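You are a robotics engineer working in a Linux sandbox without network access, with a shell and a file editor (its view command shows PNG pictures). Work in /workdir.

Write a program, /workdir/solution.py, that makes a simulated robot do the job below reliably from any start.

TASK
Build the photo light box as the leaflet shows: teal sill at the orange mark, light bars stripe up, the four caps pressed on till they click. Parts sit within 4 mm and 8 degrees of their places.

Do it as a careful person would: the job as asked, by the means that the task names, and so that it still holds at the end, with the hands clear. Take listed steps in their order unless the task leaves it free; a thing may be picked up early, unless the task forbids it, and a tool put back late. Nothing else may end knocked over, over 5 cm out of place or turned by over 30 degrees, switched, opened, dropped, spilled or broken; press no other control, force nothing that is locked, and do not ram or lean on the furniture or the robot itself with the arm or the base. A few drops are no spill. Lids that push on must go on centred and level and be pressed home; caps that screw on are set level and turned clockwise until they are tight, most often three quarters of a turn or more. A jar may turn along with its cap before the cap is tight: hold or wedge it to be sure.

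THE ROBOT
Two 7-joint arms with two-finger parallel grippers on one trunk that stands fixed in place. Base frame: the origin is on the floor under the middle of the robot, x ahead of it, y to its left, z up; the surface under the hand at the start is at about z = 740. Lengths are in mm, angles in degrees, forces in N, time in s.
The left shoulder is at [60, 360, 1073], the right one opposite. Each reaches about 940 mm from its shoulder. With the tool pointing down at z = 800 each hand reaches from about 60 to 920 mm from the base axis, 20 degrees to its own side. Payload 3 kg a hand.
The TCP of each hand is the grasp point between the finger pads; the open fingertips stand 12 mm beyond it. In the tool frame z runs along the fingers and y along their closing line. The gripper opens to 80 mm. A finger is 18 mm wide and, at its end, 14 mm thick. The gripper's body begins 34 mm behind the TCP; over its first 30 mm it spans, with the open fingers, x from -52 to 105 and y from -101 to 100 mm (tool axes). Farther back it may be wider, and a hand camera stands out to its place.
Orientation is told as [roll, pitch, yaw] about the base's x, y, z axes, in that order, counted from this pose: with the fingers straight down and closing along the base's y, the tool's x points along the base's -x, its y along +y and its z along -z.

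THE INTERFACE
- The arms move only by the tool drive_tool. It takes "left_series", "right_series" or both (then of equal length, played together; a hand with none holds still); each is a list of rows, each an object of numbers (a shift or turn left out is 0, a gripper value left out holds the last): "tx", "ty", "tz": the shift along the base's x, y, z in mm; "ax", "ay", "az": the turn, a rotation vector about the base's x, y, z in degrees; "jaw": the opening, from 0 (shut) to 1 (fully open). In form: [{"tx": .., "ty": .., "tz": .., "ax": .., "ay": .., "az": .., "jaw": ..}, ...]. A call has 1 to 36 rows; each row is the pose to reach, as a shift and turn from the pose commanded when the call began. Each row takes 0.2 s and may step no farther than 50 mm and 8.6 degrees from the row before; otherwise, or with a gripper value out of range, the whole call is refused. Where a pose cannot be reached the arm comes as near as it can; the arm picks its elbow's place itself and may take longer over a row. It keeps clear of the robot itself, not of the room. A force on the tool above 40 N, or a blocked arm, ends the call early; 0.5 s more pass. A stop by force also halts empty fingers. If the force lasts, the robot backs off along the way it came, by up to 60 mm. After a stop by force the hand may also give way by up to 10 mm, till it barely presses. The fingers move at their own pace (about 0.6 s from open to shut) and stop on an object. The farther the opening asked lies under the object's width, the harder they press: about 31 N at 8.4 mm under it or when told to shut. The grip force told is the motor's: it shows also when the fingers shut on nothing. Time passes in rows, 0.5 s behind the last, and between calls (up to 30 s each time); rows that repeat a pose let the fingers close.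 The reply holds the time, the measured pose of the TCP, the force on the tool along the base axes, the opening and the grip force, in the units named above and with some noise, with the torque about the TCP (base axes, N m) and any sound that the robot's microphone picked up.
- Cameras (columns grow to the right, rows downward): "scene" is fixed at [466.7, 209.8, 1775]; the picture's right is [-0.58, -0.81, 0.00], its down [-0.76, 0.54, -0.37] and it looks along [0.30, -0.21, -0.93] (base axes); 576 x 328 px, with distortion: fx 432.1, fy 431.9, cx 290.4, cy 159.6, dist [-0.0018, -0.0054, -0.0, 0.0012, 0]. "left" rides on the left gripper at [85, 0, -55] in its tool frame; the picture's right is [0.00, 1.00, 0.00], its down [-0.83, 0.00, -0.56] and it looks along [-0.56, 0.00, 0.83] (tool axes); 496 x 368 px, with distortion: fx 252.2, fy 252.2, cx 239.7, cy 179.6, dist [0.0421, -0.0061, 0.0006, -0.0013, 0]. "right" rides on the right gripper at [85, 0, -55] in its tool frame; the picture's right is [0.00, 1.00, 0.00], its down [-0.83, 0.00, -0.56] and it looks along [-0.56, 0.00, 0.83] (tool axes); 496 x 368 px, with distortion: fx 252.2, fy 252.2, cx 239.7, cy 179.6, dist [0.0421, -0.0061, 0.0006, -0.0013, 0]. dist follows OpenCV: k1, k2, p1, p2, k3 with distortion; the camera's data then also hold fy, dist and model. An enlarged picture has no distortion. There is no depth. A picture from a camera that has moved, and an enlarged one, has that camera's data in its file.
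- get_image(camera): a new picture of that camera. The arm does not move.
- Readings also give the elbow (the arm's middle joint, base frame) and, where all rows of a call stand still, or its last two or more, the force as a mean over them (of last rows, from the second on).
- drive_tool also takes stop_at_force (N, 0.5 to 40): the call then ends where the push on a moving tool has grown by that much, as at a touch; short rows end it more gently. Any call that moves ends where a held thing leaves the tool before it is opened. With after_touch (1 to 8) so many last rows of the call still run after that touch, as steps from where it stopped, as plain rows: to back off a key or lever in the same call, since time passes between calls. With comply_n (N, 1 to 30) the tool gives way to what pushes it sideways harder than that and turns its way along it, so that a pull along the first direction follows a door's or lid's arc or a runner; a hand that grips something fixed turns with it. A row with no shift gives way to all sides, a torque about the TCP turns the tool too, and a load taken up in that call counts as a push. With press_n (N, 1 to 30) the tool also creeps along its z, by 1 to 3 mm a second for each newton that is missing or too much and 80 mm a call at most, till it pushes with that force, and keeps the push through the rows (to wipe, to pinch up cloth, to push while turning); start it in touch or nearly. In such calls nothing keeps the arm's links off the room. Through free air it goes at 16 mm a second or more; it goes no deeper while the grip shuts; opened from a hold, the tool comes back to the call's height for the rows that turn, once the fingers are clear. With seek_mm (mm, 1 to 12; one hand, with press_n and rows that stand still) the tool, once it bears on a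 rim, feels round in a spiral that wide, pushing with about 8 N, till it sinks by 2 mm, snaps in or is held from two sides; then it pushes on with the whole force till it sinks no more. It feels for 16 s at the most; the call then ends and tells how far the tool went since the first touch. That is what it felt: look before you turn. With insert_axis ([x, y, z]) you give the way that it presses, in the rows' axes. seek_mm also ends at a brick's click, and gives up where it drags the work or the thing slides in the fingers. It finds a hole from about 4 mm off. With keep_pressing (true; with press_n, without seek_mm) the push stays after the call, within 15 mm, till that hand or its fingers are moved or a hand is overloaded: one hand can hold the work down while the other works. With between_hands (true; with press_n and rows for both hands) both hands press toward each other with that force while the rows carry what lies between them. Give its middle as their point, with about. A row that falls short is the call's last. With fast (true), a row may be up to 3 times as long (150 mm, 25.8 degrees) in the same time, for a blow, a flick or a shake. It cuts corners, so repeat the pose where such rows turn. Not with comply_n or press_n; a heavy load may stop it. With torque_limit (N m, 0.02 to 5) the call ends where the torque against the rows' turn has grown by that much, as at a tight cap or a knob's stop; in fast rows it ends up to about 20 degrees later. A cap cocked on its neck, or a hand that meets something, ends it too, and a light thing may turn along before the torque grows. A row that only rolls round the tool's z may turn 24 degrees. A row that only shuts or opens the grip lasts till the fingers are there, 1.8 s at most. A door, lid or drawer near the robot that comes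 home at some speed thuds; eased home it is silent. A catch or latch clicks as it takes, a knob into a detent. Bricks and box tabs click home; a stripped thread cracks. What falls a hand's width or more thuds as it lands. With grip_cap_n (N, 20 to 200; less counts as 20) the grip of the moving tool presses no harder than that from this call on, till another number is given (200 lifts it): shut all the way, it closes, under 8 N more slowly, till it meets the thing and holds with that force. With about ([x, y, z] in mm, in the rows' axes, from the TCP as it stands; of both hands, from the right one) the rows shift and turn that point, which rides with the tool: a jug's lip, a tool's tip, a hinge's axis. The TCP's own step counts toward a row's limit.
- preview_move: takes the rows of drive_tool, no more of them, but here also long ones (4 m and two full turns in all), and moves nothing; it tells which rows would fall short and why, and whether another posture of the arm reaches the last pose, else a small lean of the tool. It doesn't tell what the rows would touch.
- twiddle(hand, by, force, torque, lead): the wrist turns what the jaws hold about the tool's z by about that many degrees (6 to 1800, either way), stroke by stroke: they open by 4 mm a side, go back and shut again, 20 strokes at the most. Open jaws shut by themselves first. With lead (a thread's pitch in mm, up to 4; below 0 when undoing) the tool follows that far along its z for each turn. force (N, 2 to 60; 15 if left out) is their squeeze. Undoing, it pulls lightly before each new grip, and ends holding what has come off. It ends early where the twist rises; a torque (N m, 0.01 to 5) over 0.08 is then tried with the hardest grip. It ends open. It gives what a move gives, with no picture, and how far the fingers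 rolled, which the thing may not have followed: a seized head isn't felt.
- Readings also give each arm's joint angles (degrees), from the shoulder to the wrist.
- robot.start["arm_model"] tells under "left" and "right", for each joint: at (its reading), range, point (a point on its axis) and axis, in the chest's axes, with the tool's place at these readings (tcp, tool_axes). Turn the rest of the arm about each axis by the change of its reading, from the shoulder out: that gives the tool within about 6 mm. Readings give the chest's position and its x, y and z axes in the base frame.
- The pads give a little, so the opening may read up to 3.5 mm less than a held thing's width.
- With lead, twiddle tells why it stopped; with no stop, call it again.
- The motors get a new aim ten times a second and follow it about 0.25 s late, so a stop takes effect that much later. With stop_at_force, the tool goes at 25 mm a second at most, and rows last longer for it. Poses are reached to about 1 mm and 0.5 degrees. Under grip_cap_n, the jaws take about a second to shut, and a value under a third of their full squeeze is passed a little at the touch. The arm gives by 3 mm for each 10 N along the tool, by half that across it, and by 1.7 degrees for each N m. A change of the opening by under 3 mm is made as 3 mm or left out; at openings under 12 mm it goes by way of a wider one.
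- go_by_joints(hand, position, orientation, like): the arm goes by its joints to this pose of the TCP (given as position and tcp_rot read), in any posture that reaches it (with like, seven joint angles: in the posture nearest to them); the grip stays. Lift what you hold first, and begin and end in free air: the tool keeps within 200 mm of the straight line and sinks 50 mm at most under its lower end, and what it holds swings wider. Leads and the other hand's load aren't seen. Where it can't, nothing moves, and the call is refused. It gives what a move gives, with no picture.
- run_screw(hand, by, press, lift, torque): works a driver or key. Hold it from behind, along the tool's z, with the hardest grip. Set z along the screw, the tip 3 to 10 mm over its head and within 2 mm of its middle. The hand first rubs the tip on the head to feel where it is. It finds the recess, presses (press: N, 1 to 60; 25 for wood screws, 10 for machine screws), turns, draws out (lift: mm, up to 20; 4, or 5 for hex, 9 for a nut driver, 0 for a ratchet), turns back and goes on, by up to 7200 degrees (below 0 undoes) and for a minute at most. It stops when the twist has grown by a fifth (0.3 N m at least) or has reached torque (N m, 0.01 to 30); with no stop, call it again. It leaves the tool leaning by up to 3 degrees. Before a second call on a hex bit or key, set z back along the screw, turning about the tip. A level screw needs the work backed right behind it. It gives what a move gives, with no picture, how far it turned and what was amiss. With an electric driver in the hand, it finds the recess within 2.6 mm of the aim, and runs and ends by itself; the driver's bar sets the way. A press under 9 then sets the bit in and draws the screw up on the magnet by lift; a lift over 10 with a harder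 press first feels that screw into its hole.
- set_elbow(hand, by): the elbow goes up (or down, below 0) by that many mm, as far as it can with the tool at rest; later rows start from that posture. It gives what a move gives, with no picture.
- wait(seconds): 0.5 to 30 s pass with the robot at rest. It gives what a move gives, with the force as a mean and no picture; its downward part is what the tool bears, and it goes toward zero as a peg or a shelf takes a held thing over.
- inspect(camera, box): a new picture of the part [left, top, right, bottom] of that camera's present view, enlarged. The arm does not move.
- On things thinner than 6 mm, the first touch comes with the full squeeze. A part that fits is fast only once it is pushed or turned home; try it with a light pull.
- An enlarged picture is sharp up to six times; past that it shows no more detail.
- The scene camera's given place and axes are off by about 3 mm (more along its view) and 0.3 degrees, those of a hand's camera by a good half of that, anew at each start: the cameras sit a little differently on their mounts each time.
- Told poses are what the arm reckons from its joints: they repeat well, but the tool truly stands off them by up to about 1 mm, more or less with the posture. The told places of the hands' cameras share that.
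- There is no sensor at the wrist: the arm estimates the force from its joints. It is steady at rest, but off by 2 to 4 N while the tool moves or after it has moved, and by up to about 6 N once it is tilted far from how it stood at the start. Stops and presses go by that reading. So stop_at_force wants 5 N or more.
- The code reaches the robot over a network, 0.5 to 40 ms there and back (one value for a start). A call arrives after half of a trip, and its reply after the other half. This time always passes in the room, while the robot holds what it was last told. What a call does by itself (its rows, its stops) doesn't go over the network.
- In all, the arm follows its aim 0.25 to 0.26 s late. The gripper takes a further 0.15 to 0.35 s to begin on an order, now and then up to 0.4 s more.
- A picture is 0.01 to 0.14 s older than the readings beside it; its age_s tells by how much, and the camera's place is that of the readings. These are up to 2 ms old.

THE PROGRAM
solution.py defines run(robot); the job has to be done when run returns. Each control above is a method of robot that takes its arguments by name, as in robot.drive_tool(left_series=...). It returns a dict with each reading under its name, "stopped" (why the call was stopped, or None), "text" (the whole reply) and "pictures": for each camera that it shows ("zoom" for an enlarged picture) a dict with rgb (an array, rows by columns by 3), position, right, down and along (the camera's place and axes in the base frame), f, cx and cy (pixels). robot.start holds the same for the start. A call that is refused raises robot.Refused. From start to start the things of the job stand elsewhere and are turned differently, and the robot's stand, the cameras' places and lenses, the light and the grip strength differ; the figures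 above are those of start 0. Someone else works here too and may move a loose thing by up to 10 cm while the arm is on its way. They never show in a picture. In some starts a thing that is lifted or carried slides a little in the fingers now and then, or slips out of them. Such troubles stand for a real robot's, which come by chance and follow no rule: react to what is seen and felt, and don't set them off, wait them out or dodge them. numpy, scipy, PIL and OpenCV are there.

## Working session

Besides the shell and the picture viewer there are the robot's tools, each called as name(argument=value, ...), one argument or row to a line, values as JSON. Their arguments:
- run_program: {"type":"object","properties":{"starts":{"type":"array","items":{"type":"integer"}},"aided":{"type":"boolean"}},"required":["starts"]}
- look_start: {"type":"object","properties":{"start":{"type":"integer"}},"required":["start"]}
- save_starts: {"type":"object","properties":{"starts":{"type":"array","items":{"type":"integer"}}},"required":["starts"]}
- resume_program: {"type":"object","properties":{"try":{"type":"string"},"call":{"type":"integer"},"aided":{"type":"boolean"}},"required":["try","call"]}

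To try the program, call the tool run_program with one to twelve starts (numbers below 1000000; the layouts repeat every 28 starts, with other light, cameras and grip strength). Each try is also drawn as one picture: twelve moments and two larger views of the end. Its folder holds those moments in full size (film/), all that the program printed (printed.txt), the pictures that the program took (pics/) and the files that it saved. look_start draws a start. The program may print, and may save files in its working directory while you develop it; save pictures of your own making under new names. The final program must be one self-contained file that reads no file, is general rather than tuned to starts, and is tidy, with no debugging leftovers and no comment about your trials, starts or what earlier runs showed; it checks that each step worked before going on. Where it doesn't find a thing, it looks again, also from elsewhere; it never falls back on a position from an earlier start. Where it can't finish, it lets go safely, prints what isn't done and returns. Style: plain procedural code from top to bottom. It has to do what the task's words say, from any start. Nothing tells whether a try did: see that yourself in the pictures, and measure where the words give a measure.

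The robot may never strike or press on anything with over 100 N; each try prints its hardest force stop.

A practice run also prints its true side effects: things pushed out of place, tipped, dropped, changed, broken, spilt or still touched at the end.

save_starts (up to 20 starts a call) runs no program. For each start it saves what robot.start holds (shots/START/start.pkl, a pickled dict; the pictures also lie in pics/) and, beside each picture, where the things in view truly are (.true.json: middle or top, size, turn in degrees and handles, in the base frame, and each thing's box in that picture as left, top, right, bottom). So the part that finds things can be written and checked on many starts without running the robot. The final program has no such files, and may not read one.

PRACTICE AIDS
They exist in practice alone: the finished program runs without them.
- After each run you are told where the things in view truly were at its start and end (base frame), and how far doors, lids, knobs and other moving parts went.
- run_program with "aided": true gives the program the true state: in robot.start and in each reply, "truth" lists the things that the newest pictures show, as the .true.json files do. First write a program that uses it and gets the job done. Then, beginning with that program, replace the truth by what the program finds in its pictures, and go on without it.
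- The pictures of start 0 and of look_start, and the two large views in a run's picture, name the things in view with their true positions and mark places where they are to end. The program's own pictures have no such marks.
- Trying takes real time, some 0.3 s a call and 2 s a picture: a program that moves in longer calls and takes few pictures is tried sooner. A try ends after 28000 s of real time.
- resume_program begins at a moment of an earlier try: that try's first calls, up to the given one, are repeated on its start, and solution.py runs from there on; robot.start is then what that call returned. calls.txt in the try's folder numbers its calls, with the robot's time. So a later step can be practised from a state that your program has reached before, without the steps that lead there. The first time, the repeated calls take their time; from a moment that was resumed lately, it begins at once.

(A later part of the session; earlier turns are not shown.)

```bash
cd /workdir; cat src/c_fit.py src/d_arm.py
```

```text
# ---------------------------------------------------------------- fitting edges to pictures

def project(view, points):
    q = (np.asarray(points, float) - view["eye"][:3, 3]) @ view["eye"][:3, :3]
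    depth = np.maximum(q[..., 2], 1e-3)
    x, y = np.clip(q[..., 0] / depth, -3, 3), np.clip(q[..., 1] / depth, -3, 3)
    if view["dist"] is not None:
        k1, k2, p1, p2, k3 = view["dist"]
        r = np.minimum(x * x + y * y, 2)
        s = 1 + r * (k1 + r * (k2 + r * k3))
        x, y = x * s + 2 * p1 * x * y + p2 * (r + 2 * x * x), y * s + p1 * (r + 2 * y * y) + 2 * p2 * x * y
    return np.stack([x * view["f"] + view["cx"], y * view["f"] + view["cy"]], -1)


def inside(view, pixels, border):
    size = np.array(view["image"].shape[1::-1])
    return ((pixels > border) & (pixels < size - 1 - border)).all(-1)


def sample(image, pixels):
    pixels = pixels.astype(np.float32)
    return cv2.remap(image, pixels[..., 0], pixels[..., 1], cv2.INTER_LINEAR, borderMode=cv2.BORDER_REPLICATE)


def slopes(view, blur):
    """The picture's colour gradients along its rows and columns at that scale; if faint, against those about them."""
    blur = round(float(np.clip(blur, 0.7, 5)) * 2 + 0.01) / 2
    if blur not in view:
        image = cv2.GaussianBlur(view["image"], (0, 0), blur)
        view[blur] = [cv2.Sobel(image, cv2.CV_32F, a, 1 - a, ksize=1) * (blur + 0.5) for a in (1, 0)]
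        if view.get("faint"):
            around = cv2.GaussianBlur(np.hypot(*norm(view[blur])), (0, 0), 12)
            view[blur] = np.array(view[blur]) * 14 / (3 + around[..., None])
    return view[blur]


def edge_strength(view, blur, pixels, across):
    """The step in colour at these pixels, taken across each point's edge."""
    gx, gy = slopes(view, blur)
    return norm(sample(gx, pixels) * across[:, None, None, 0] + sample(gy, pixels) * across[:, None, None, 1])


def edge_points(view, outline, T):
    """The visible points of an outline: their pixels, normals and motion with the pose."""
    eye = view["eye"][:3, 3]
    rows, own = outline(put(inv(T), eye))
    world = put(T, rows[:, :3])
    pixels = project(view, world)
    keep = inside(view, pixels, 4)
    keep[keep] = ~(hidden(eye, world[keep], moved(T, own), -0.2) | hidden(eye, world[keep], view["cover"], 0.8))
    rows, pixels = rows[keep], pixels[keep]
    along = project(view, put(T, rows[:, :3] + 0.01 * rows[:, 3:])) - pixels
    along /= np.maximum(norm(along), 1e-9)[:, None]
    motion = np.stack([project(view, put(T @ pose(d[:3], d[3:]), rows[:, :3])) - pixels
                       for d in 0.01 * np.eye(6)], -1) * 100
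    scale = view["f"] / np.median(norm(world[keep] - eye)) if keep.any() else 1.0
    return dict(view=view, rows=rows, pixels=pixels, along=along, across=along[:, ::-1] * (-1, 1), motion=motion,
                scale=scale)


def nearest_edges(points, reach):
    """For each point, how far across its edge the picture's edge lies, and how clear that is."""
    reach = max(reach * points["scale"], 2.0)
    steps = np.arange(-np.ceil(reach) - 1, np.ceil(reach) + 1.1, 0.5)
    line = points["pixels"][:, None] + steps[None, :, None] * points["across"][:, None]
    stride = max(0.4 * points["scale"], 1.0) * points["along"][:, None]
    strength = sum(edge_strength(points["view"], 0.12 * points["scale"], line + k * stride, points["across"])
                   for k in (-1, 0, 1)) / 3
    before, middle, after = strength[:, :-2], strength[:, 1:-1], strength[:, 2:]
    merit = np.sqrt(middle) * ((middle >= before) & (middle > after)) / (1 + (steps[1:-1] / reach) ** 2)
    pick = np.arange(len(merit)), merit.argmax(1)
    bend = np.minimum(before[pick] - 2 * middle[pick] + after[pick], -1e-6)
    offset = steps[1:-1][pick[1]] + 0.25 * np.clip((before[pick] - after[pick]) / bend, -1, 1)
    return offset, np.clip((middle[pick] - 6) / 24, 0, 1) * (merit[pick] > 0)


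def refine(views, outline, guess, spread, change, reaches):
    """Improves a change of pose by robust least squares; also gives the share of edges that agree."""
    for reach in reaches:
        normal = np.diag(1 / np.maximum(spread, 1e-4) ** 2)
        pull = -normal @ change
        weight = count = 0.0
        for view in views:
            points = edge_points(view, outline, guess @ pose(change[:3], change[3:]))
            if not len(points["pixels"]):
                continue
            offset, clear = nearest_edges(points, reach)
            slope = np.einsum("ni,nij->nj", points["across"], points["motion"])
            noise = max(0.5, 0.12 * points["scale"])
            w = clear / (1 + (offset / max(noise, 0.35 * reach * points["scale"])) ** 2) / (2.5 * noise) ** 2
            normal += slope.T @ (slope * w[:, None])
            pull += slope.T @ (offset * w)
            weight += (clear * np.exp(-0.5 * (offset / (1.8 * noise)) ** 2)).sum()
            count += len(offset)
        change = change + np.linalg.solve(normal, pull)
    return change, weight / max(count, 12, 25 * len(views) - 25)


def about(outline, pivot):
    """The same outline, told in a frame that stands at the pivot."""
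    back = inv(pivot)

    def turned(eye):
        rows, solids = outline(put(pivot, eye))
        return np.c_[put(back, rows[:, :3]), rows[:, 3:] @ back[:3, :3].T], moved(back, solids)
    return turned


def fit(views, outline, guess, spread, search=None, pivot=np.eye(4)):
    """The pose near a guess at which an outline matches the pictures best.

    spread: how far the guess may be off (mm and degrees, in the pivot's axes); search: the same for a wider,
    coarse search that comes first. Gives the pose and the share of edges that agree.
    """
    spread, outline, guess = np.array(spread, float), about(outline, pivot), guess @ pivot
    starts = [np.zeros(6)]
    if search is not None:
        search = np.array(search, float)
        sets = [p for p in (edge_points(v, outline, guess) for v in views) if len(p["pixels"])]
        random = np.random.default_rng(0)
        tries, size = random.uniform(-1, 1, (3000, 6)) * search, search / 8
        for blur in (0.7, 0.4, 0.25):
            score = np.zeros(len(tries))
            for p in sets:
                some = slice(None, None, len(p["pixels"]) // 120 + 1)
                pixels = p["pixels"][some, None] + np.einsum("nij,kj->nki", p["motion"][some], tries)
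                strength = edge_strength(p["view"], blur * p["scale"], pixels, p["across"][some])
                score += (strength / (strength + 40)).sum(0) * some.step
            starts = []
            for candidate in tries[np.argsort(-score)[:400]]:
                if len(starts) < 5 and all((np.abs(candidate - s) > search / 6).any() for s in starts):
                    starts.append(candidate)
            tries = np.repeat(starts, 200, 0) + random.normal(size=(200 * len(starts), 6)) * size
            size = size / 2.5
        spread = np.maximum(spread, search)
    results = [refine(views, outline, guess, spread, s, (1.2, 0.8, 0.6)) for s in starts]
    change = max(results, key=lambda r: r[1])[0]
    change, support = refine(views, outline, guess, spread, change, (0.5, 0.4, 0.4))
    return guess @ pose(change[:3], change[3:]) @ inv(pivot), support


# ---------------------------------------------------------------- the arms

HANDS = ("left", "right")
SIDE = dict(left=1, right=-1)
DOWN = pose(turn=(0, 180, 0))           # the tool pointing down, its camera on the -x side
PAD = 3.2                               # the middle of the pads lies so far beyond the TCP
PAD_TIP = 8.8                           # and the fingertips so far beyond that
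STRETCH_LIMIT = 712.0                   # from shoulder to wrist
TWIST_LIMIT = 158.0                     # the last joint, from the middle of its range
PALM = [block(23, 103, (-34, -60)), block(32, 103, (-60, -104)), block((-53, -30), 16, (-44, -84)),
        (pose((94, 0, -67), (0, -34, 0)), np.array([13.0, 14, 13]), False),
        (pose((56, 0, -84), (0, -22, 0)), np.array([32.0, 7, 6]), False),
        block(45, 45, (-104, -255)), block(28, 92, (-104, -160))]

S = SimpleNamespace()                   # what is known of the robot and the things in this run


class Trouble(Exception):
    """A step did not work out."""


class Stuck(Trouble):
    """A part lies where no hand can take it."""


def act(name, **arguments):
    try:
        reply = getattr(S.robot, name)(**arguments)
    except S.robot.Refused as refusal:
        raise Trouble(f"{name} was refused: {refusal}") from None
    if "left_position" in reply:
        S.now = reply
    S.heard += [text for text in reply["text"].splitlines() if text.startswith("heard")]
    return reply


def tool(hand):
    T = pose(S.now[hand + "_position"])
    T[:3, :3] = Rotation.from_euler("xyz", S.now[hand + "_tcp_rot"], degrees=True).as_matrix()
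    return T @ DOWN


def opening(hand):
    return S.now[hand + "_grip_width"]


def other_hand(hand):
    return HANDS[hand == "left"]


def thickness(part, in_hand):
    """How thick the part is between the pads."""
    half = KINDS[part.kind].solids[0][1]
    return 2 * half[np.abs(in_hand[1, :3]).argmax()] if part.kind != "roof" else KINDS["roof"].width


def holding(hand, in_hand=None):
    return opening(hand) > max(thickness(S.held, S.held.in_hand if in_hand is None else in_hand) - 4, 1)


def finger_solids(width):
    return [solid for s in SIGNS for solid in (
        block(9.5, (s * (width / 2 - 1), s * (width / 2 + 14.5)), (-6, 12)),
        block(11, (s * (width / 2 + 5), s * (width / 2 + 21)), (-6, -16)),
        block(11, (s * (width / 2 + 8), s * (width / 2 + 27)), (-16, -34)))]


def posture(hand, tools):
    """For tool poses, with the elbow up: the arm's stretch, the last joint's twist, the wrist and the forearm."""
    z = tools[:, :3, 2]
    hub = tools[:, :3, 3] - 207 * z - S.shoulder[hand]
    forearm = unit(hub)
    for _ in range(3):
        outward = unit(forearm - dot(forearm, z) * z)
        wrist = hub - 88 * outward
        span, way = norm(wrist), unit(wrist)
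        dip = np.arccos(np.clip((393 ** 2 + span ** 2 - 327 ** 2) / (786 * span), -1, 1))[:, None] + 0.21
        forearm = np.cos(dip) * way + np.sin(dip) * unit(way[:, 2:] * way - UP)
    x = tools[:, :3, 0]
    twist = np.degrees(np.arctan2(dot(np.cross(outward, x), z), -dot(outward, x)))[:, 0]
    return span, wrap(twist + 45 * SIDE[hand]), wrist + S.shoulder[hand], way


def arm_boxes(hand, tools, solids):
    """The boxes of the solids that ride on the tool, and of the wrist and forearm, at these tool poses.

    The straighter the wrist is, the farther it may swing out to either side.
    """
    _, _, wrist, way = posture(hand, tools)
    link = np.tile(np.eye(4), (len(tools), 1, 1))
    along = unit(way - 0.2 * UP)
    across = unit(np.cross(UP, along))
    link[:, :3] = np.stack([along, across, np.cross(along, across), wrist - 90 * along], -1)
    swing = across * np.clip(110 * (dot(way, tools[:, :3, 2]) - 0.3), 0, 50)
    links = np.stack([raised(link, s, swing) for s in SIGNS], 1)
    poses = np.concatenate([tools[:, None] @ np.array([s[0] for s in solids]), links], 1)
    return poses, np.array([s[1] for s in solids] + [(155, 75, 58)] * 2)


def part_solids(leave_out=()):
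    return [solid for part in S.parts if not (part.lost or any(part is other for other in (S.held, *leave_out)))
            for solid in moved(part.at, KINDS[part.kind].solids)]


def carried(hand):
    return moved(S.held.in_hand, KINDS[S.held.kind].solids) if S.held and hand == S.busy else []


def clearance(hand, tools, width, load=(), leave_out=()):
    """How far the arm and its load stay from everything else at each of these tool poses."""
    other = other_hand(hand)
    poses, halves = arm_boxes(other, (parking(other) if other == S.busy else tool(other))[None], PALM)
    room = S.furniture + part_solids(leave_out) + [(at, half + 15, False) for at, half in zip(poses[0], halves)]
    return gaps(*arm_boxes(hand, np.array(tools), PALM + finger_solids(width) + list(load)), room)


def in_reach(hand, tools, spare=0.0):
    span, twist, _, _ = posture(hand, np.array(tools))
    return (span < STRETCH_LIMIT - spare) & (np.abs(twist) < TWIST_LIMIT - spare)


def drawn_in(hand, T):
    """The pose, shifted toward the shoulder as far as it takes to be well in reach."""
    inward = pose(4 * unit((S.shoulder[hand] - T[:3, 3]) * (1, 1, 0)))
    while posture(hand, T[None])[0][0] > STRETCH_LIMIT - 8:
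        T = inward @ T
    return T


def coordinates(T):
    """Place, tilt and spin of a tool pose."""
    axis = np.cross(-UP, T[:3, 2])
    tilt = unit(axis) * np.degrees(np.arctan2(norm(axis), -T[2, 2]))
    return np.r_[T[:3, 3], tilt[:2], yaw_of(pose(turn=-tilt) @ T @ DOWN)]


def between(start, end, step, eased=False, laps=0):
    """Tool poses from start to end, at most step mm apart, spinning the short way round and so many laps more."""
    a, b = coordinates(start), coordinates(end)
    b[5] = a[5] + wrap(b[5] - a[5]) + 360 * laps
    rows = max(norm(b[:3] - a[:3]) / step, (norm(b[3:5] - a[3:5]) + abs(b[5] - a[5])) / min(8, step), 0.5)
    count = int(np.ceil(rows * 1.3 if eased else rows))
    t = np.arange(1, count + 1) / count
    t = np.r_[t - 0.045 * np.sin(2 * np.pi * t), 1] if eased else t
    return [pose(c[:3], (c[3], c[4], 0)) @ spun(c[5]) @ DOWN for c in a + t[:, None] * (b - a)]


def through(start, stops, step, eased=False, laps=0):
    """Tool poses from start by way of the stops; the laps are made before the last leg."""
    poses = [start]
    for index, stop in enumerate(stops):
        poses += between(poses[-1], stop, step, eased, laps * (index == max(len(stops) - 2, 0)))
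    return poses[1:]


def series(hand, start, poses):
    """The rows that take the hand from start through the poses; their turns run on past a half turn."""
    rows, last = [], np.zeros(3)
    for T in poses:
        turn = turn_of(T @ inv(start))
        last = turn - 360 * unit(turn) * (norm(turn - last) > 180)
        rows.append(dict(zip(("tx", "ty", "tz", "ax", "ay", "az"), np.r_[(T - start)[:3, 3], last].tolist())))
    return {hand + "_series": rows}


def drive(hand, poses, **options):
    """Takes the tool through the poses; tells why it stopped early, if it did."""
    start = tool(hand)
    for first in range(0, len(poses), 36):
        reply = act("drive_tool", **series(hand, start, poses[first:first + 36]), **options)
        if S.held and not holding(S.busy):
            raise Trouble(f"the {S.held.kind} slipped out of the fingers")
        if reply["stopped"]:
            return reply["stopped"]
        start = poses[first:first + 36][-1]
    return None


def shift(hand, by, step, **options):
    start = tool(hand)
    return drive(hand, between(start, pose(by) @ start, step), **options)


def rest():
    act("wait", seconds=0.5)


def set_opening(hand, width):
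    act("drive_tool", **{hand + "_series": [dict(jaw=float(np.clip(width / 80, 0, 1)))] * 2})


def follow(hand, stops, step, laps=0):
    """Moves through free air by way of these poses."""
    stopped = drive(hand, through(tool(hand), stops, step, True, laps))
    if stopped:
        raise Trouble(f"the {hand} arm was stopped: {stopped}")
    if norm(tool(hand)[:3, 3] - stops[-1][:3, 3]) > 12 or norm(turn_of(inv(stops[-1]) @ tool(hand))) > 4:
        raise Trouble(f"the {hand} arm fell short")


def detours(hand, start, goal):
    """The stops of ways to the goal: straight, over ever greater heights, and these again after a step aside."""
    yield [goal]
    for first in [[]] + [[pose(put(spun(way), (25, 0, 0))) @ start] for way in range(0, 360, 45)]:
        for height in np.arange(max(start[2, 3], goal[2, 3]), 1200, 30):
            yield first + [drawn_in(hand, raised(T, height - T[2, 3])) for T in (*(first or [start]), goal)] + [goal]


def route(hand, goal, laps):
    """The stops by way of which the hand gets to the goal with room to spare, if there are such."""
    start, width, load = tool(hand), opening(hand), carried(hand)
    ends = clearance(hand, [start, goal], width, load)
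    best, least = None, -12
    for stops in detours(hand, start, goal):
        if least >= (-3 if len(stops) == 4 else 0):
            break
        poses = np.array(through(start, stops, 12, False, laps))
        wanted = np.full(len(poses), 22.0)
        for end, gap in zip((start, goal), ends):
            aside = norm(poses[:, :2, 3] - end[:2, 3]) + 2 * norm(poses[:, :3, 0] - end[:3, 0]) * 50
            wanted = np.minimum(wanted, gap - 1.5 + 0.25 * aside)
        spare = (clearance(hand, poses, width, load) - wanted).min()
        spare = min(spare, STRETCH_LIMIT + 4 - posture(hand, poses)[0].max())
        if spare > least:
            best, least = stops, spare
    return best


def shortfall(hand, stops, laps):
    """In how many rows the arm would fall short on that way, as the robot tells."""
    poses = through(tool(hand), stops, 40, False, laps)
    rows = series(hand, tool(hand), poses[::-(len(poses) // 36 + 1)][::-1])
    return len(act("preview_move", **rows)["text"].partition("fall short: row")[2].partition("(")[0].split())


def laps_to(hand, goal):
    """The two ways round to the goal. First is the one that suits the last joint; with a straight wrist, the short."""
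    ends = np.array([tool(hand), goal])
    _, twist, _, way = posture(hand, ends)
    spins = np.degrees(np.arctan2(way[:, 1], way[:, 0])) + twist
    short = wrap(coordinates(goal)[5] - coordinates(ends[0])[5])
    laps = round((spins[1] - spins[0] - short) / 360) if dot(way, ends[:, :3, 2]).max() < 0.5 else 0
    return laps, 0 if laps else -np.sign(short)


def go_to(hand, goal, step=42):
    """Takes the tool to the goal by a free way, best by one that the arm can keep to throughout."""
    best, least = None, np.inf
    for laps in laps_to(hand, goal):
        stops = least and route(hand, goal, laps)
        short = shortfall(hand, stops, laps) if stops else np.inf
        if short < least:
            best, least = (stops, step, laps), short
    if not best:
        raise Trouble(f"the {hand} hand has no free way")
    follow(hand, *best)


def parking(hand):
    return flat(S.shoulder[hand], 15 * SIDE[hand]) @ pose((590, 0, 0)) @ DOWN


def twisted(hand):
    return abs(S.now[hand + "_joint angles"][2]) > 25


def park(hand):
    """Takes a hand out of the way, and sets its arm upright again."""
    go_to(hand, parking(hand))
    if twisted(hand):
        act("go_by_joints", hand=hand, position=[float(v) for v in parking(hand)[:3, 3]],
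            orientation=[0, 0, 15 * SIDE[hand]], like=[-15, 12, 0, 105, 0, 62, 0])
    if hand == S.busy:
        S.busy = None


def travel(hand, goal):
    if S.busy == other_hand(hand):
        park(S.busy)
    S.busy = hand
    go_to(hand, goal, 30 if S.held else 42)


def align(hand, goal, points, tolerance):
    """Creeps up on a tool pose till these points of the tool are level with their places to the tolerance."""
    for attempt in range(10):
        now = tool(hand)
        error = put(goal, points) - put(now, points)
        turn = turn_of(goal @ inv(now))
        level = norm(error[:, :2]).max() < tolerance * (1 + attempt / 8)
        if level and abs(error[:, 2].mean()) < 1 and norm(turn) < 0.7:
            return
        middle = put(now, points).mean(0)
        turn = turn * (1 if norm(turn) > 0.45 else UP * (len(points) > 1))
        step = pose(middle + error.mean(0), turn) @ pose(-middle) @ now
        if drive(hand, between(now, step, 10) + [step], stop_at_force=18):
            raise Trouble(f"the {hand} arm was stopped while lining up")
```

```bash
cd /workdir; cat src/e_look.py; cat dev/slabways.py dev/hooks.py dev/x8.py dev/x15.py; cat dev/resume.txt
```

```text
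# ---------------------------------------------------------------- looking

MOUNT = pose((85, 0, -55), (0, -33.82, 0)) @ spun(90)       # a hand's camera in the tool frame
FINGER_EDGES = np.vstack([rows for s in SIGNS for rows in (
    line((9, s * 9.45, -4.5), (9, s * 9.45, 7.5), 12), line((9, s * 3, 9.5), (9, s * 9.5, 9.5), 6),
    line((-9, s * 3, -5.6), (-9, s * 9, -5.6), 6), line((9, s * 3, -5.6), (9, s * 9, -5.6), 6))])
ON_TABLE = np.array([1.0, 1, 0, 0, 0, 1])


def as_view(shot):
    eye = pose(shot["position"])
    eye[:3, :3] = Rotation.from_matrix(np.c_[shot["right"], shot["down"], shot["along"]]).as_matrix()
    return dict(image=shot["rgb"].astype(np.float32), eye=eye, f=shot["f"], cx=shot["cx"], cy=shot["cy"],
                dist=shot.get("dist"))


def foreseen(hand, T):
    """The view that the hand's camera has at that tool pose."""
    return dict(S.lens[hand], eye=T @ S.mount[hand])


def cover(hand, T, subjects):
    """All that may hide the subjects from the hand's camera at that tool pose."""
    load = [] if any(part is S.held for part in subjects) else carried(hand)
    return S.holders + part_solids(subjects) + moved(T, finger_solids(opening(hand)) + load)


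def picture(hand, subjects, points=None, margin=0.0):
    """A new picture of some parts, enlarged as far as these points and a margin about them allow."""
    view = foreseen(hand, tool(hand))
    size = np.array(view["image"].shape[1::-1])
    low, high = np.zeros(2), size * 1.0
    if points is not None:
        pixels = project(view, points)
        border = margin * view["f"] / norm(points - view["eye"][:3, 3])[:, None]
        low, high = np.clip((pixels - border).min(0), 0, size), np.clip((pixels + border).max(0), 0, size)
    half = size / 2 * np.clip(((high - low) / size).max(), 1 / 6, 1)
    if half[0] > 0.45 * size[0]:
        view = as_view(act("get_image", camera=hand)["pictures"][hand])
    else:
        middle = np.clip((low + high) / 2, half, size - half)
        box = [int(v) for v in np.r_[middle - half, middle + half].round()]
        view = as_view(act("inspect", camera=hand, box=box)["pictures"]["zoom"])
    T = view["eye"] @ inv(MOUNT)
    T[:3, 3] = S.now[hand + "_position"]
    return dict(view, tool=T, eye=T @ S.mount[hand], opening=opening(hand), cover=cover(hand, T, subjects))


def corners(solids, grow=0.0):
    signs = np.array([(i, j, k) for i in SIGNS for j in SIGNS for k in SIGNS])
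    return np.vstack([put(at, signs * (half + grow)) for at, half, _ in solids])


def viewpoint(hand, near, points, subjects, slab=None, shun=None):
    """A tool pose near the given one and turned alike, from which most of the points are to be seen.

    slab: the pose of a thin plate that must not be seen edge on; shun: a pose to keep well aside from.
    """
    steps = (0, -30, 30, -60, 60, -100, 100)
    shifts = np.array([(x, y, z) for x in steps for y in steps for z in (0, 25, 50, 90)], float)
    shifts = shifts[np.argsort(norm(shifts), kind="stable")]
    poses = np.array([pose(s + S.attempt % 3 * np.array([-8, 8, 12])) @ near for s in shifts])
    usable = in_reach(hand, poses, 2) & (clearance(hand, poses, opening(hand), carried(hand)) > 10)
    if slab is not None:
        usable &= np.abs((inv(slab) @ poses @ S.mount[hand])[:, 1, 3]) > 25
    if shun is not None:
        ray = unit(points.mean(0) - (shun @ S.mount[hand])[:3, 3])
        usable &= norm(np.cross(poses[:, :3, 3] - shun[:3, 3], ray)) > 55
    best, most = None, -np.inf
    for T, length in zip(poses[usable], norm(shifts[usable])):
        if 1 - length / 400 < most:
            break
        view = foreseen(hand, T)
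        seen = inside(view, project(view, points), 18)
        seen[seen] = ~hidden(view["eye"][:3, 3], points[seen], cover(hand, T, subjects), 1.5)
        if seen.mean() - length / 400 > most:
            best, most = T, seen.mean() - length / 400
    if best is None:
        raise Trouble(f"the {hand} hand has no place to look from")
    return best


def nearest_hand(point):
    return min(S.hands, key=lambda hand: norm(point - S.shoulder[hand]))


def heading(hand, point):
    return np.degrees(np.arctan2(*(point - S.shoulder[hand])[1::-1]))


def overlook(point, turn, back=110, height=340):
    """Takes a hand, turned by that much, to where it sees the table about a point from well above."""
    hand = S.busy if S.held else nearest_hand(point)
    facing = flat(point * (1, 1, 0), heading(hand, point) - turn * SIDE[hand])
    travel(hand, drawn_in(hand, facing @ pose((-back, 0, TABLE + height)) @ DOWN))
    if opening(hand) < 75 and not S.held:
        set_opening(hand, 80)
    rest()
    return hand


# ---------------------------------------------------------------- finding the things

def grain(light):
    """How much the brightness varies even along the direction in which it varies least, as it does on felt."""
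    gx, gy = (cv2.Sobel(np.log(light + 0.05), -1, a, 1 - a) for a in (0, 1))
    xx, yy, xy = (cv2.GaussianBlur(term, (0, 0), 2) for term in (gx * gx, gy * gy, gx * gy))
    return np.sqrt(np.maximum(xx + yy - np.hypot(xx - yy, 2 * xy), 0))


def colour_mask(view, name, gain=1.0):
    """Where the picture has the colour of that kind of part; a gain over 1 makes up for glare."""
    image = cv2.GaussianBlur(view["image"], (0, 0), 0.7)
    bright = image[image.min(2) >= np.percentile(image.min(2), 97)].mean(0)
    hue, strength, light = cv2.split(cv2.cvtColor(image * (bright.mean() / bright).astype(np.float32) / 255,
                                                  cv2.COLOR_RGB2HSV))
    light, strength = light / (bright.mean() / 255), gain * strength
    if name == "slate":
        bluish, rough = (hue > 180) & (hue < 270) & (strength > 0.08) & (light < 0.7), grain(light)
        return (bluish & (rough < 0.55 * np.median(np.r_[rough[bluish], np.full(8000, 0.2)]))).astype(np.uint8)
    return dict(base=(hue > 12) & (hue < 36) & (strength > 0.64) & (light > 0.45),
                rail=(hue > 188) & (hue < 232) & (strength > 0.36) & (light > 0.6 - 0.45 * (strength - 0.36)),
                bar=(hue > 43) & (hue < 70) & (strength > 0.42) & (light > 0.45),
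                backdrop=(light < 0.33) & (hue > 150), diffuser=(strength < 0.14) & (light > 0.58),
                sill=(hue > 160) & (hue < 192) & (strength > 0.45),
                cap=(((hue < 9) & (strength > 0.45)) | ((hue > 338) & (strength > 0.27))) & (light > 0.2),
                plinth=(hue > 212) & (hue < 250) & (strength > 0.4) & (light < 0.65),
                walnut=((hue < 32) | (hue > 350)) & (strength > 0.25) & (light < 0.42),
                roof=(strength < 0.14) & (light > 0.66))[name].astype(np.uint8)


def on_plane(view, pixels, z):
    lens = np.array([[view["f"], 0, view["cx"]], [0, view["f"], view["cy"]], [0, 0, 1]])
    dist = None if view["dist"] is None else np.array(view["dist"], float)
    rays = cv2.undistortPoints(np.array(pixels, float).reshape(-1, 1, 2), lens, dist)[:, 0]
    rays = np.c_[rays, np.ones(len(rays))] @ view["eye"][:3, :3].T
    return view["eye"][:3, 3] + rays * ((z - view["eye"][2, 3]) / np.minimum(rays[:, 2:], -1e-3))


# The patch of colour that gives a part away: its height on the part and the ranges of its length and width.
PATCHES = dict(base=(DECK, (85, 120), (3, 45)), rail=(8, (150, 195), (14, 42)), bar=(10, (66, 95), (2, 14)),
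               sill=(20, (115, 170), (1, 50)), cap=(9, (12, 36), (9, 27)), plinth=(22, (36, 68), (32, 60)),
               roof=(8, (150, 190), (108, 145)))
TILTS = dict(plinth=15, roof=3)         # how such a part leans where it lies over a tray's edge


def patches(view, name):
    """Rough poses for the parts of a kind, from the patches of their colour."""
    height, lengths, widths = PATCHES[name]
    found = []
    for gain in (1, 1.2, 1.45, 1.75, 0.85):
        for contour in cv2.findContours(colour_mask(view, name, gain), cv2.RETR_LIST, cv2.CHAIN_APPROX_NONE)[0]:
            if len(contour) < 10:
                continue
            points = on_plane(view, contour, KINDS[name].rest + height)[:, :2]
            middle, (length, width), yaw = cv2.minAreaRect(points.astype(np.float32))
            if width > length:
                length, width, yaw = width, length, yaw + 90
            at = flat((*middle, KINDS[name].rest), yaw)
            poses = [at @ flat((0, s * (87 + width / 2), 0), s * 90) for s in SIGNS] if name == "base" else [at]
            if lengths[0] < length < lengths[1] and widths[0] < width < widths[1]:
                found += [T for T in poses if all(norm((T - other)[:3, 3]) > 6 for other in found)]
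    return found


def marked(view, at):
    """Whether the base, if it stands at that pose, is more orange where its mark should be than beside it."""
    pixels = project(view, put(at, [[(x, y, DECK) for y in range(-45, 46, 5)] for x in (-91, -83)]))
    warmth = sample(view["image"], pixels) @ (1, 0, -1)
    return np.median((warmth[0] - warmth[1]) * inside(view, pixels[0], 1)) > 15


def box_outline(eye):
    """The edges of the base and of all that has been put on it."""
    pieces = [(KINDS[part.kind], part.place) for part in placed(*KINDS)] + [(KINDS["base"], np.eye(4))]
    return (np.vstack([about(piece.outline, inv(at))(eye)[0] for piece, at in pieces]),
            [solid for piece, at in pieces for solid in moved(at, piece.solids)])


def sightings(hand, view, name):
    """The poses at which the picture shows parts of a kind, the clearest first."""
    found, outline = [], box_outline if name == "base" else KINDS[name].outline
    for guess in patches(view, name):
        if hidden(view["eye"][:3, 3], guess[None, :3, 3], S.leaflet, 0)[0]:
            continue
        close = picture(hand, S.parts, corners(moved(guess, KINDS[name].solids)), 15)
        top = pose(PATCHES[name][0] * UP)
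        search = np.array([8, 8, 0, 0, 0, 4 * (KINDS[name].turns < 24)])
        at, support = fit([close], outline, guess, search + (0, 0, 2, 0, 0, 0), search)
        for yaw in range(0, 360, 45) if name in TILTS and support < 0.82 else ():
            tilted = guess @ top @ pose(-2 * UP, put(spun(yaw), (TILTS[name], 0, 0))) @ inv(top)
            search = np.array([5, 5, 2, TILTS[name] / 3, TILTS[name] / 3, search[5]])
            other, better = fit([close], outline, tilted, search, search, top)
            if better > support:
                at, support = other, better
        if support > 0.5 and (name != "base" or marked(close, at)):
            found.append((support, at))
    found = [at for _, at in sorted(found, key=lambda f: -f[0])]
    return [at for k, at in enumerate(found) if all(norm((at - other)[:2, 3]) > 12 for other in found[:k])]


def tray_outline(name):
    (x0, x1), (y0, y1) = TRAYS[name]["x"], TRAYS[name]["y"]
    return fixed([rectangle((x1 - x0) / 2 - 6, (y1 - y0) / 2 - 6, 0, (40, 40), 6, ((x0 + x1) / 2, (y0 + y1) / 2))])


def find_tray(hand, view, name):
    """A tray's pose, from the two parts in its first rests and from its rim."""
    beams = sorted(sightings(hand, view, name)[:2], key=lambda at: norm(at[:2, 3]))
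    guesses = []
    for at in beams:
        at = flat((*at[:2, 3], FELT), yaw_of(at) + 90)
        at = at if at[:2, 0] @ at[:2, 3] > 0 else at @ spun(180)
        guesses += [at @ pose((-x, -y, 0)) for _, x, y in TRAYS[name]["holds"][:2]]
    agreed = [a for a in guesses[:2] for b in guesses[2:] if norm(a[:3, 3] - b[:3, 3]) < 12]
    fits = [fit([view], tray_outline(name), guess, 2 * ON_TABLE, 3 * ON_TABLE) for guess in agreed or guesses]
    tray, support = max(fits, key=lambda f: f[1], default=(None, 0))
    return tray if agreed or support > 0.55 else None


def add_part(name, at, lost=False):
    """Enters a part; its spread tells how far it may lie from where it is thought to be."""
    tilt, height = dict(plinth=(6, 3), roof=(3, 3)).get(name, (0.2, 0.4))
    spread = (6, 4, 0.4, 4.5, 0.2, 1.5) if name in SLABS else (6, 6, height, tilt, tilt, 1.5 * (KINDS[name].turns < 24))
    part = SimpleNamespace(kind=name, at=at, origin=at, spread=np.array(spread), lost=lost, in_hand=None, place=None)
    S.parts.append(part)
    return part


def add_tray(name, tray):
    """Enters a tray, its holders and the parts to be expected in them."""
    S.trays[name] = tray
    S.furniture += moved(tray, [block(TRAYS[name]["x"], TRAYS[name]["y"], (-8, 0.5))])
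    for held, x, y in TRAYS[name]["holds"]:
        at = tray @ flat((x, y, 0), 90)
        S.holders += moved(at, holder_solids(held))
        S.furniture += moved(at, holder_solids(held))
        add_part(held, raised(at, KINDS[held].rest - FELT + S.base.at[2, 3] - TABLE))


def missing(part):
    part.lost = True
    return Trouble(f"the {part.kind} is not where it was")


def placed(*names):
    return [part for part in S.parts if part.kind in names and part.place is not None]


def loose(name):
    return [part for part in S.parts if part.kind == name and part.place is None]


def tray_middle(name):
    return put(S.trays[name], (np.mean(TRAYS[name]["x"]), np.mean(TRAYS[name]["y"]), 0))


def survey():
    """Finds the base and the two trays, and from them where the leaflet stands."""
    for bearing in (20, -20, 50, -50, 0, 35, -35, 70, -70):
        hand = overlook(put(flat((0, 0, TABLE), bearing), (760, 0, 0)), 25 * S.attempt)
        view = picture(hand, S.parts)
        for name in TRAYS:
            tray = None if name in S.trays else find_tray(hand, view, name)
            if tray is not None:
                S.trays[name] = tray
        for at in sightings(hand, view, "base")[:1] if S.base is None else ():
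            S.base = add_part("base", at)
        if S.base and len(S.trays) == 2:
            break
    else:
        raise Trouble("the base and the two trays were not all found")
    forward = unit(sum(tray[:3, 0] for tray in S.trays.values()))
    S.bench = flat((0, 0, TABLE), np.degrees(np.arctan2(forward[1], forward[0])))
    rims = put(inv(S.bench), corners([solid for name, tray in S.trays.items() for solid in moved(
        tray, [block(TRAYS[name]["x"], TRAYS[name]["y"], 0)])]))
    S.front, S.back = rims[:, 0].min(), rims[:, 0].max()
    for edge, s in zip((rims[:, 1].min(), rims[:, 1].max()), SIGNS):       # what stands beside the trays is unknown
        S.furniture += moved(S.bench, [block((S.front, S.back), (edge + 170 * s, edge + 400 * s), (0, 290))])
    leaflet = S.bench @ pose((S.back + 10, 0, 0), (0, 28, 0))
    S.furniture += moved(leaflet, [block((0, 100), 900, (0, 340))])
    S.leaflet = moved(leaflet, [block((50, 100), 900, (0, 340))])
    S.hands = [hand for hand in HANDS if norm((S.base.at[:3, 3] - S.shoulder[hand])[:2]) < 900
               or any(hand == nearest_hand(tray_middle(name)) for name in TRAYS)]


def take_stock(name):
    """Looks at a tray once more, for its exact place and for the parts that lie loose on it."""
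    wanted = TRAYS[name]["loose"]
    for turn in (0, 90, 45):
        hand = overlook(tray_middle(name), turn)
        view = picture(hand, S.parts)
        if not loose(name):
            tray = find_tray(hand, view, name)
            add_tray(name, S.trays[name] if tray is None else tray)
        for lying, count in wanted.items():
            for at in sightings(hand, view, lying) if len(loose(lying)) < count else ():
                if len(loose(lying)) < count and all(norm(part.at[:2, 3] - at[:2, 3]) > 14 for part in loose(lying)):
                    add_part(lying, at if lying in TILTS else flat((*at[:2, 3], S.base.at[2, 3] + 8), yaw_of(at)))
        if all(len(loose(lying)) == count for lying, count in wanted.items()):
            return
    for lying, count in wanted.items():
        while len(loose(lying)) < count:
            add_part(lying, pose(tray_middle(name)), lost=True)


def calibrate(hand):
    """Finds how the hand's camera sits, from its own fingers and from the base seen from three sides."""
    looks = []
    for turn in (160, 80, 0):
        facing = flat(S.base.at[:3, 3], heading(hand, S.base.at[:3, 3]) - turn * SIDE[hand])
        travel(hand, drawn_in(hand, facing @ pose((-35, 0, 255)) @ DOWN))
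        set_opening(hand, 80)
        view = picture(hand, [S.base], corners(moved(S.base.at, [block(95, 95, (DECK, DECK))])), 6)
        at, support = fit([view], KINDS["base"].outline, S.base.at, (8, 8, 6, 0.5, 0.5, 3), (10, 10, 5, 0, 0, 2))
        if support < 0.5 or any(norm(at[:2, 3] - T[:2, 3]) > 16 for _, _, T in looks):
            raise missing(S.base)
        looks.append((view, KINDS["base"].outline, at))
    rows = FINGER_EDGES + np.sign(FINGER_EDGES) * (0, opening(hand) / 2, 0, 0, 0, 0)
    views = [dict(picture(hand, [], put(tool(hand), rows[s * rows[:, 1] > 0, :3]), 8), cover=[]) for s in SIGNS]
    at, support = fit(views, fixed([rows]), views[0]["tool"], (4, 4, 4, 0.4, 0.4, 0.4), (5, 5, 5, 0, 0, 0))
    looks += [(view, fixed([rows]), at) for view in views if support > 0.4]
    matches = []
    for index, (view, outline, at) in enumerate(looks):
        points = edge_points(view, outline, at)
        offset, clear = nearest_edges(points, 0.4)
        matches.append((view, points["rows"], points["pixels"] + offset[:, None] * points["across"], points["across"],
                        np.sqrt(clear) / max(points["scale"] / 4, 1), index < 3))

    def misfit(x):
        base = flat((*looks[2][2][:2, 3], TABLE), yaw_of(looks[2][2])) @ pose(x[6:9], x[9:12])
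        errors = [x / np.r_[3, 3, 3, 0.3, 0.3, 0.3, 9, 9, 1.5, 0.2, 0.2, 3, np.full(9, 0.2)]]
        for index, (view, rows, pixels, across, weight, on_base) in enumerate(matches):
            at = pose(x[12 + 3 * index:15 + 3 * index]) @ base if on_base else view["tool"]
            seen = project(dict(view, eye=view["tool"] @ MOUNT @ pose(x[:3], x[3:6])), put(at, rows[:, :3]))
            error = dot(seen - pixels, across)[:, 0] * weight
            errors.append(error / np.sqrt(1 + np.abs(error)))
        return np.concatenate(errors), base

    x = least_squares(lambda x: misfit(x)[0], np.zeros(21)).x
    S.mount[hand] = MOUNT @ pose(x[:3], x[3:6])
    base = misfit(x)[1]
    S.base.at = flat(base[:3, 3], yaw_of(base))


exec(open('/workdir/dev/grab_test.py').read().split("if __name__")[0])
load_state(sys.argv[1]); name=sys.argv[2]; place=open_places(name)[0]
for hand in S.hands:
  for part in loose(name):
    ways=ways_to_hold(hand,name); top=hover_height(name)
    pc,_=best_turns(hand,part,part.at,ways,(0,30,60),(0,-4,4,-8,8,-12,12,-16,16))
    qc,pl=best_turns(hand,part,S.base.at@place,ways,(0,top/2,top),falls=(0,5,10,15,20,25,30,40,50))
    c=pc+qc+[w.cost for w in ways]
    for i in np.argsort(c)[:8]:
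        if not np.isfinite(c[i]): break
        w=ways[i]; v=foreseen(hand,grip_of(w)); H=2*KINDS[name].solids[0][1][2]
        print(hand,part.at[:2,3].round(),f'{c[i]:.1f} lean {w.lean}',w.pads[:3,3],'eye',v['eye'][:3,3].round(),'corner px',project(v,[(-69.5,0,H)]).round(),pl[i][2])

# ======== dev hooks
import pickle, time, sys, os, traceback
np.set_printoptions(precision=2, suppress=True, linewidth=200)
DEV=SimpleNamespace(n=0, calls=0, save=1, truth=[])
_fit=fit
NAME=dict(base='light box base',plinth='show plinth',post='grooved post',backdrop='backdrop panel',diffuser='diffuser panel',sill='front sill',rail='side rail',bar='light bar',cap='corner cap',roof='diffuser roof')
CZ=dict(base=22,plinth=11,post=79.5,backdrop=52.5,diffuser=52.5,sill=14,rail=4,bar=5,cap=7,roof=13)
_print=print
def log(*a,**k):
    with open('log.txt','a') as f: _print(*a,file=f,**k)
def print(*a,**k):
    log('PRINT',*a); _print(DEV.calls,*[str(x)[:130] for x in a],**k)
def slim(v): return dict({k:x for k,x in v.items() if isinstance(k,str)},image=v['image'].astype(np.uint8))
def state(): return dict({k:v for k,v in vars(S).items() if k not in('robot','now','lens')},plan=None)
def draw_fit(views,outline,T):
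    ims=[]
    for v in views:
        im=np.clip(v['image'],0,255).astype(np.uint8).copy()
        p=edge_points(v,outline,T)
        if len(p['pixels']):
            o,cl=nearest_edges(p,0.4); ok=cl*np.exp(-0.5*(o/(1.8*max(0.5,0.12*p['scale'])))**2)>0.4
            for u,k in zip(p['pixels'],ok): cv2.circle(im,(int(round(u[0]*16)),int(round(u[1]*16))),14,(0,255,0) if k else (255,0,255),-1,cv2.LINE_AA,4)
        ims.append(im)
    return np.hstack([i[:min(len(j) for j in ims)] for i in ims])[...,::-1]
def fit(views, outline, guess, spread, search=None, pivot=np.eye(4)):
    T,s=_fit(views,outline,guess,spread,search,pivot)
    fr=sys._getframe(1); fr=fr.f_back if fr.f_code.co_name.startswith('<') else fr
    who=fr.f_code.co_name
    if who=='best_fit' or (who=='follow_slide' and s<0.3 and len(fr.f_locals['slides'])>1): return T,s
    DEV.n+=1; c=inv(guess@pivot)@T@pivot
    log(f'  fit{DEV.n} {who} sup {s:.2f} at {T[:3,3]} d {c[:3,3]} {turn_of(c)}')
    if DEV.save:
        cv2.imwrite(f'fit{DEV.n:03d}.jpg',draw_fit(views,outline,T))
        pickle.dump(dict(views=[slim(v) for v in views],guess=guess,spread=spread,search=search,who=who,T=T,held=S.held,piv=pivot,kind=[k for k in KINDS if KINDS[k].outline is outline]),open(f'fit{DEV.n:03d}.pkl','wb')) if DEV.save==2 else None
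    return T,s
_act=act
def act(name, **a):
    DEV.calls+=1; r=_act(name,**a)
    if 'left_position' in r and name not in('inspect','get_image'):
        open('joints.txt','a').write(f"{DEV.calls} {name} "+' '.join(f"{r[h+'_position']} {r[h+'_tcp_rot']} {r[h+'_joint angles']} {r[h+'_force']} {r[h+'_grip_width']}" for h in HANDS if h==S.busy)+'\n')
    if r.get('stopped'): log('  STOP',DEV.calls,r['stopped'].split('; the commanded')[0])
    if 'truth' in r and name in('inspect','get_image'):
        tr=r['truth']; tr=tr['things'] if isinstance(tr,dict) else tr; DEV.truth+=tr
        open('truth.txt','a').write(f"{DEV.calls} fit{DEV.n+1} t{r.get('time')} held {S.held.kind if S.held else None}: "+'; '.join(f"{t['name']} {t['centre']} {t['yaw']} {t['tilt']}" for t in tr)+'\n')
    DEV.text=r['text']
    for l in r['text'].split('\n') if name!='preview_move' else ():
        if any(w in l for w in('sound','click','thud','short','heard')): log('  TEXT',DEV.calls,l)
    return r
def checkpoint(tag):
    d=state(); d['lens']={h:dict(slim(v),image=np.zeros(v['image'].shape,np.uint8)) for h,v in S.lens.items()}
    pickle.dump(d,open(f'state_{DEV.calls}.pkl','wb')); log('== checkpoint',tag,'call',DEV.calls,'t',S.now['time'])
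def restore(robot,path):
    vars(S).update(pickle.load(open(path,'rb'))); S.robot=robot; S.now=robot.start
    DEV.calls=int(path.split('_')[-1][:-4])
    if 'left_position' not in S.now: rest()
_fetch=fetch
def fetch(plan):
    log('PLAN' if plan.place is not None else 'SHIFT',plan.part.kind,plan.hand,round(plan.cost,1),plan.way.lean,plan.way.pads[:3,3],plan.skew,getattr(plan,'fall',0)); _fetch(plan)
_lower=lower
def lower(hand,depth,force):
    r=_lower(hand,depth,force)
    if getattr(DEV,'aim',None) is not None and S.held: log('   lowered',put(inv(DEV.aim)@tool(hand)@S.held.in_hand,KINDS[S.held.kind].tips).ravel(),S.now[hand+'_force'])
    return r
_insert=insert
def insert(plan,aim):
    DEV.aim=aim
    try:
        ok=_insert(plan,aim)
        if not ok: picture(plan.hand,[],put(tool(plan.hand)@plan.part.in_hand,KINDS[plan.part.kind].tips),25); log('   MISS',DEV.calls)
        return ok
    finally: DEV.aim=None
_install=install
def install(name):
    _install(name); checkpoint(name)
_looks_at=looks_at
def looks_at(*a):
    r=_looks_at(*a); DEV.looks.append((a,[[slim(v) for v in vs] for vs in r])); return r
_find_again=find_again
def find_again(part):
    DEV.looks=[]; DEV.truth=[]; before=pickle.dumps((state(),part)); c=DEV.calls; t=time.time(); checkpoint('lost '+part.kind)
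    try: _find_again(part); m=put(part.at,CZ[part.kind]*UP); tr=min([u for u in DEV.truth if u['name']==NAME[part.kind]],key=lambda u:norm(u['centre']-m),default=None); log('FOUND',part.kind,m,'tilt',round(tilt_of(part.at)),f'{time.time()-t:.0f}s',tr and ('err',m-tr['centre'],tr['tilt'])); checkpoint('found '+part.kind)
    finally: pickle.dump(dict(before=before,looks=DEV.looks,truth=DEV.truth,found=None if part.lost else part.at),open(f'lost_{c}_{part.kind}.pkl','wb'))
job=_run=run
def run(robot):
    try: job(robot)
    except Exception as e:
        log(traceback.format_exc()); _print('CRASH',repr(e))
        act('get_image',camera='scene')
        for h in HANDS: act('get_image',camera=h)
_salvage=salvage
def salvage(plan):
    w=plan.way; T=plan.part.at@grip_of(w)
    log('GRAB',plan.part.kind,plan.hand,f'cost {plan.cost:.0f} skew {w.skew} lean {w.lean} depth {w.depth} rise {w.rise:.0f} upright {w.upright} open {w.opening:.0f} tooltilt {180-tilt_of(T):.0f} edge',(plan.part.at@w.edge)[:3,3],'call',DEV.calls); _salvage(plan)
_stand_up=stand_up
def stand_up(plan):
    _stand_up(plan); log('SALVAGED',DEV.calls)
_hand_over=hand_over
def hand_over(grip):
    log('HANDOVER',S.busy,DEV.calls); _hand_over(grip); log('  handed',opening(S.busy))
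_choose=choose
def choose(parts,place):
    t=time.time()
    try: return _choose(parts,place)
    finally:
        if time.time()-t>5: log(f'  choose took {time.time()-t:.0f}s')

_drag=drag
def drag(plan):
    log('DRAG',plan.part.kind,plan.hand,'by',plan.by,'open',plan.opening,'tooltilt',round(180-tilt_of(plan.tool)),'call',DEV.calls); _drag(plan)
_shortfall=shortfall
def shortfall(hand,stops,laps):
    DEV.text=''; r=_shortfall(hand,stops,laps)
    if r or len(stops)==4: log('  PREVIEW',DEV.calls,hand,len(stops),'laps',laps,'tilts',round(180-tilt_of(tool(hand))),round(180-tilt_of(stops[-1])),DEV.text[:170])
    return r
DEV.save=1
def job(robot):
    t=robot.wait(seconds=0.5)['time']; best=None
    for l in open('/workdir/dev/resume.txt').read().strip().split('\n'):
        path,n=l.split(); path='/workdir/runs/'+path
        d=os.path.dirname(path); c=int(path.split('_')[-1][:-4])
        tc=float([x for x in open(d+'/calls.txt') if x.split()[0]==str(c)][0].split()[1])
        if best is None or abs(tc+1-t)<best[0]: best=(abs(tc+1-t),path,int(n),c)
    log('RESUME',best); restore(robot,best[1]); DEV.calls+=1; rest()
    if placed('post') and open_places('post'): STEPS['plinth']=[]
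    last=[n for n in STEPS for _ in open_places(n)][:best[2]][-1]
    for n in list(STEPS)[list(STEPS).index(last)+1:]: STEPS[n]=[]
    try: build()
    except Trouble as t: print('GAVE UP',t); log('== gave up',DEV.calls); return
    park_both(); print('END')
DEV.save=1
073_start301/state_564.pkl 1
```

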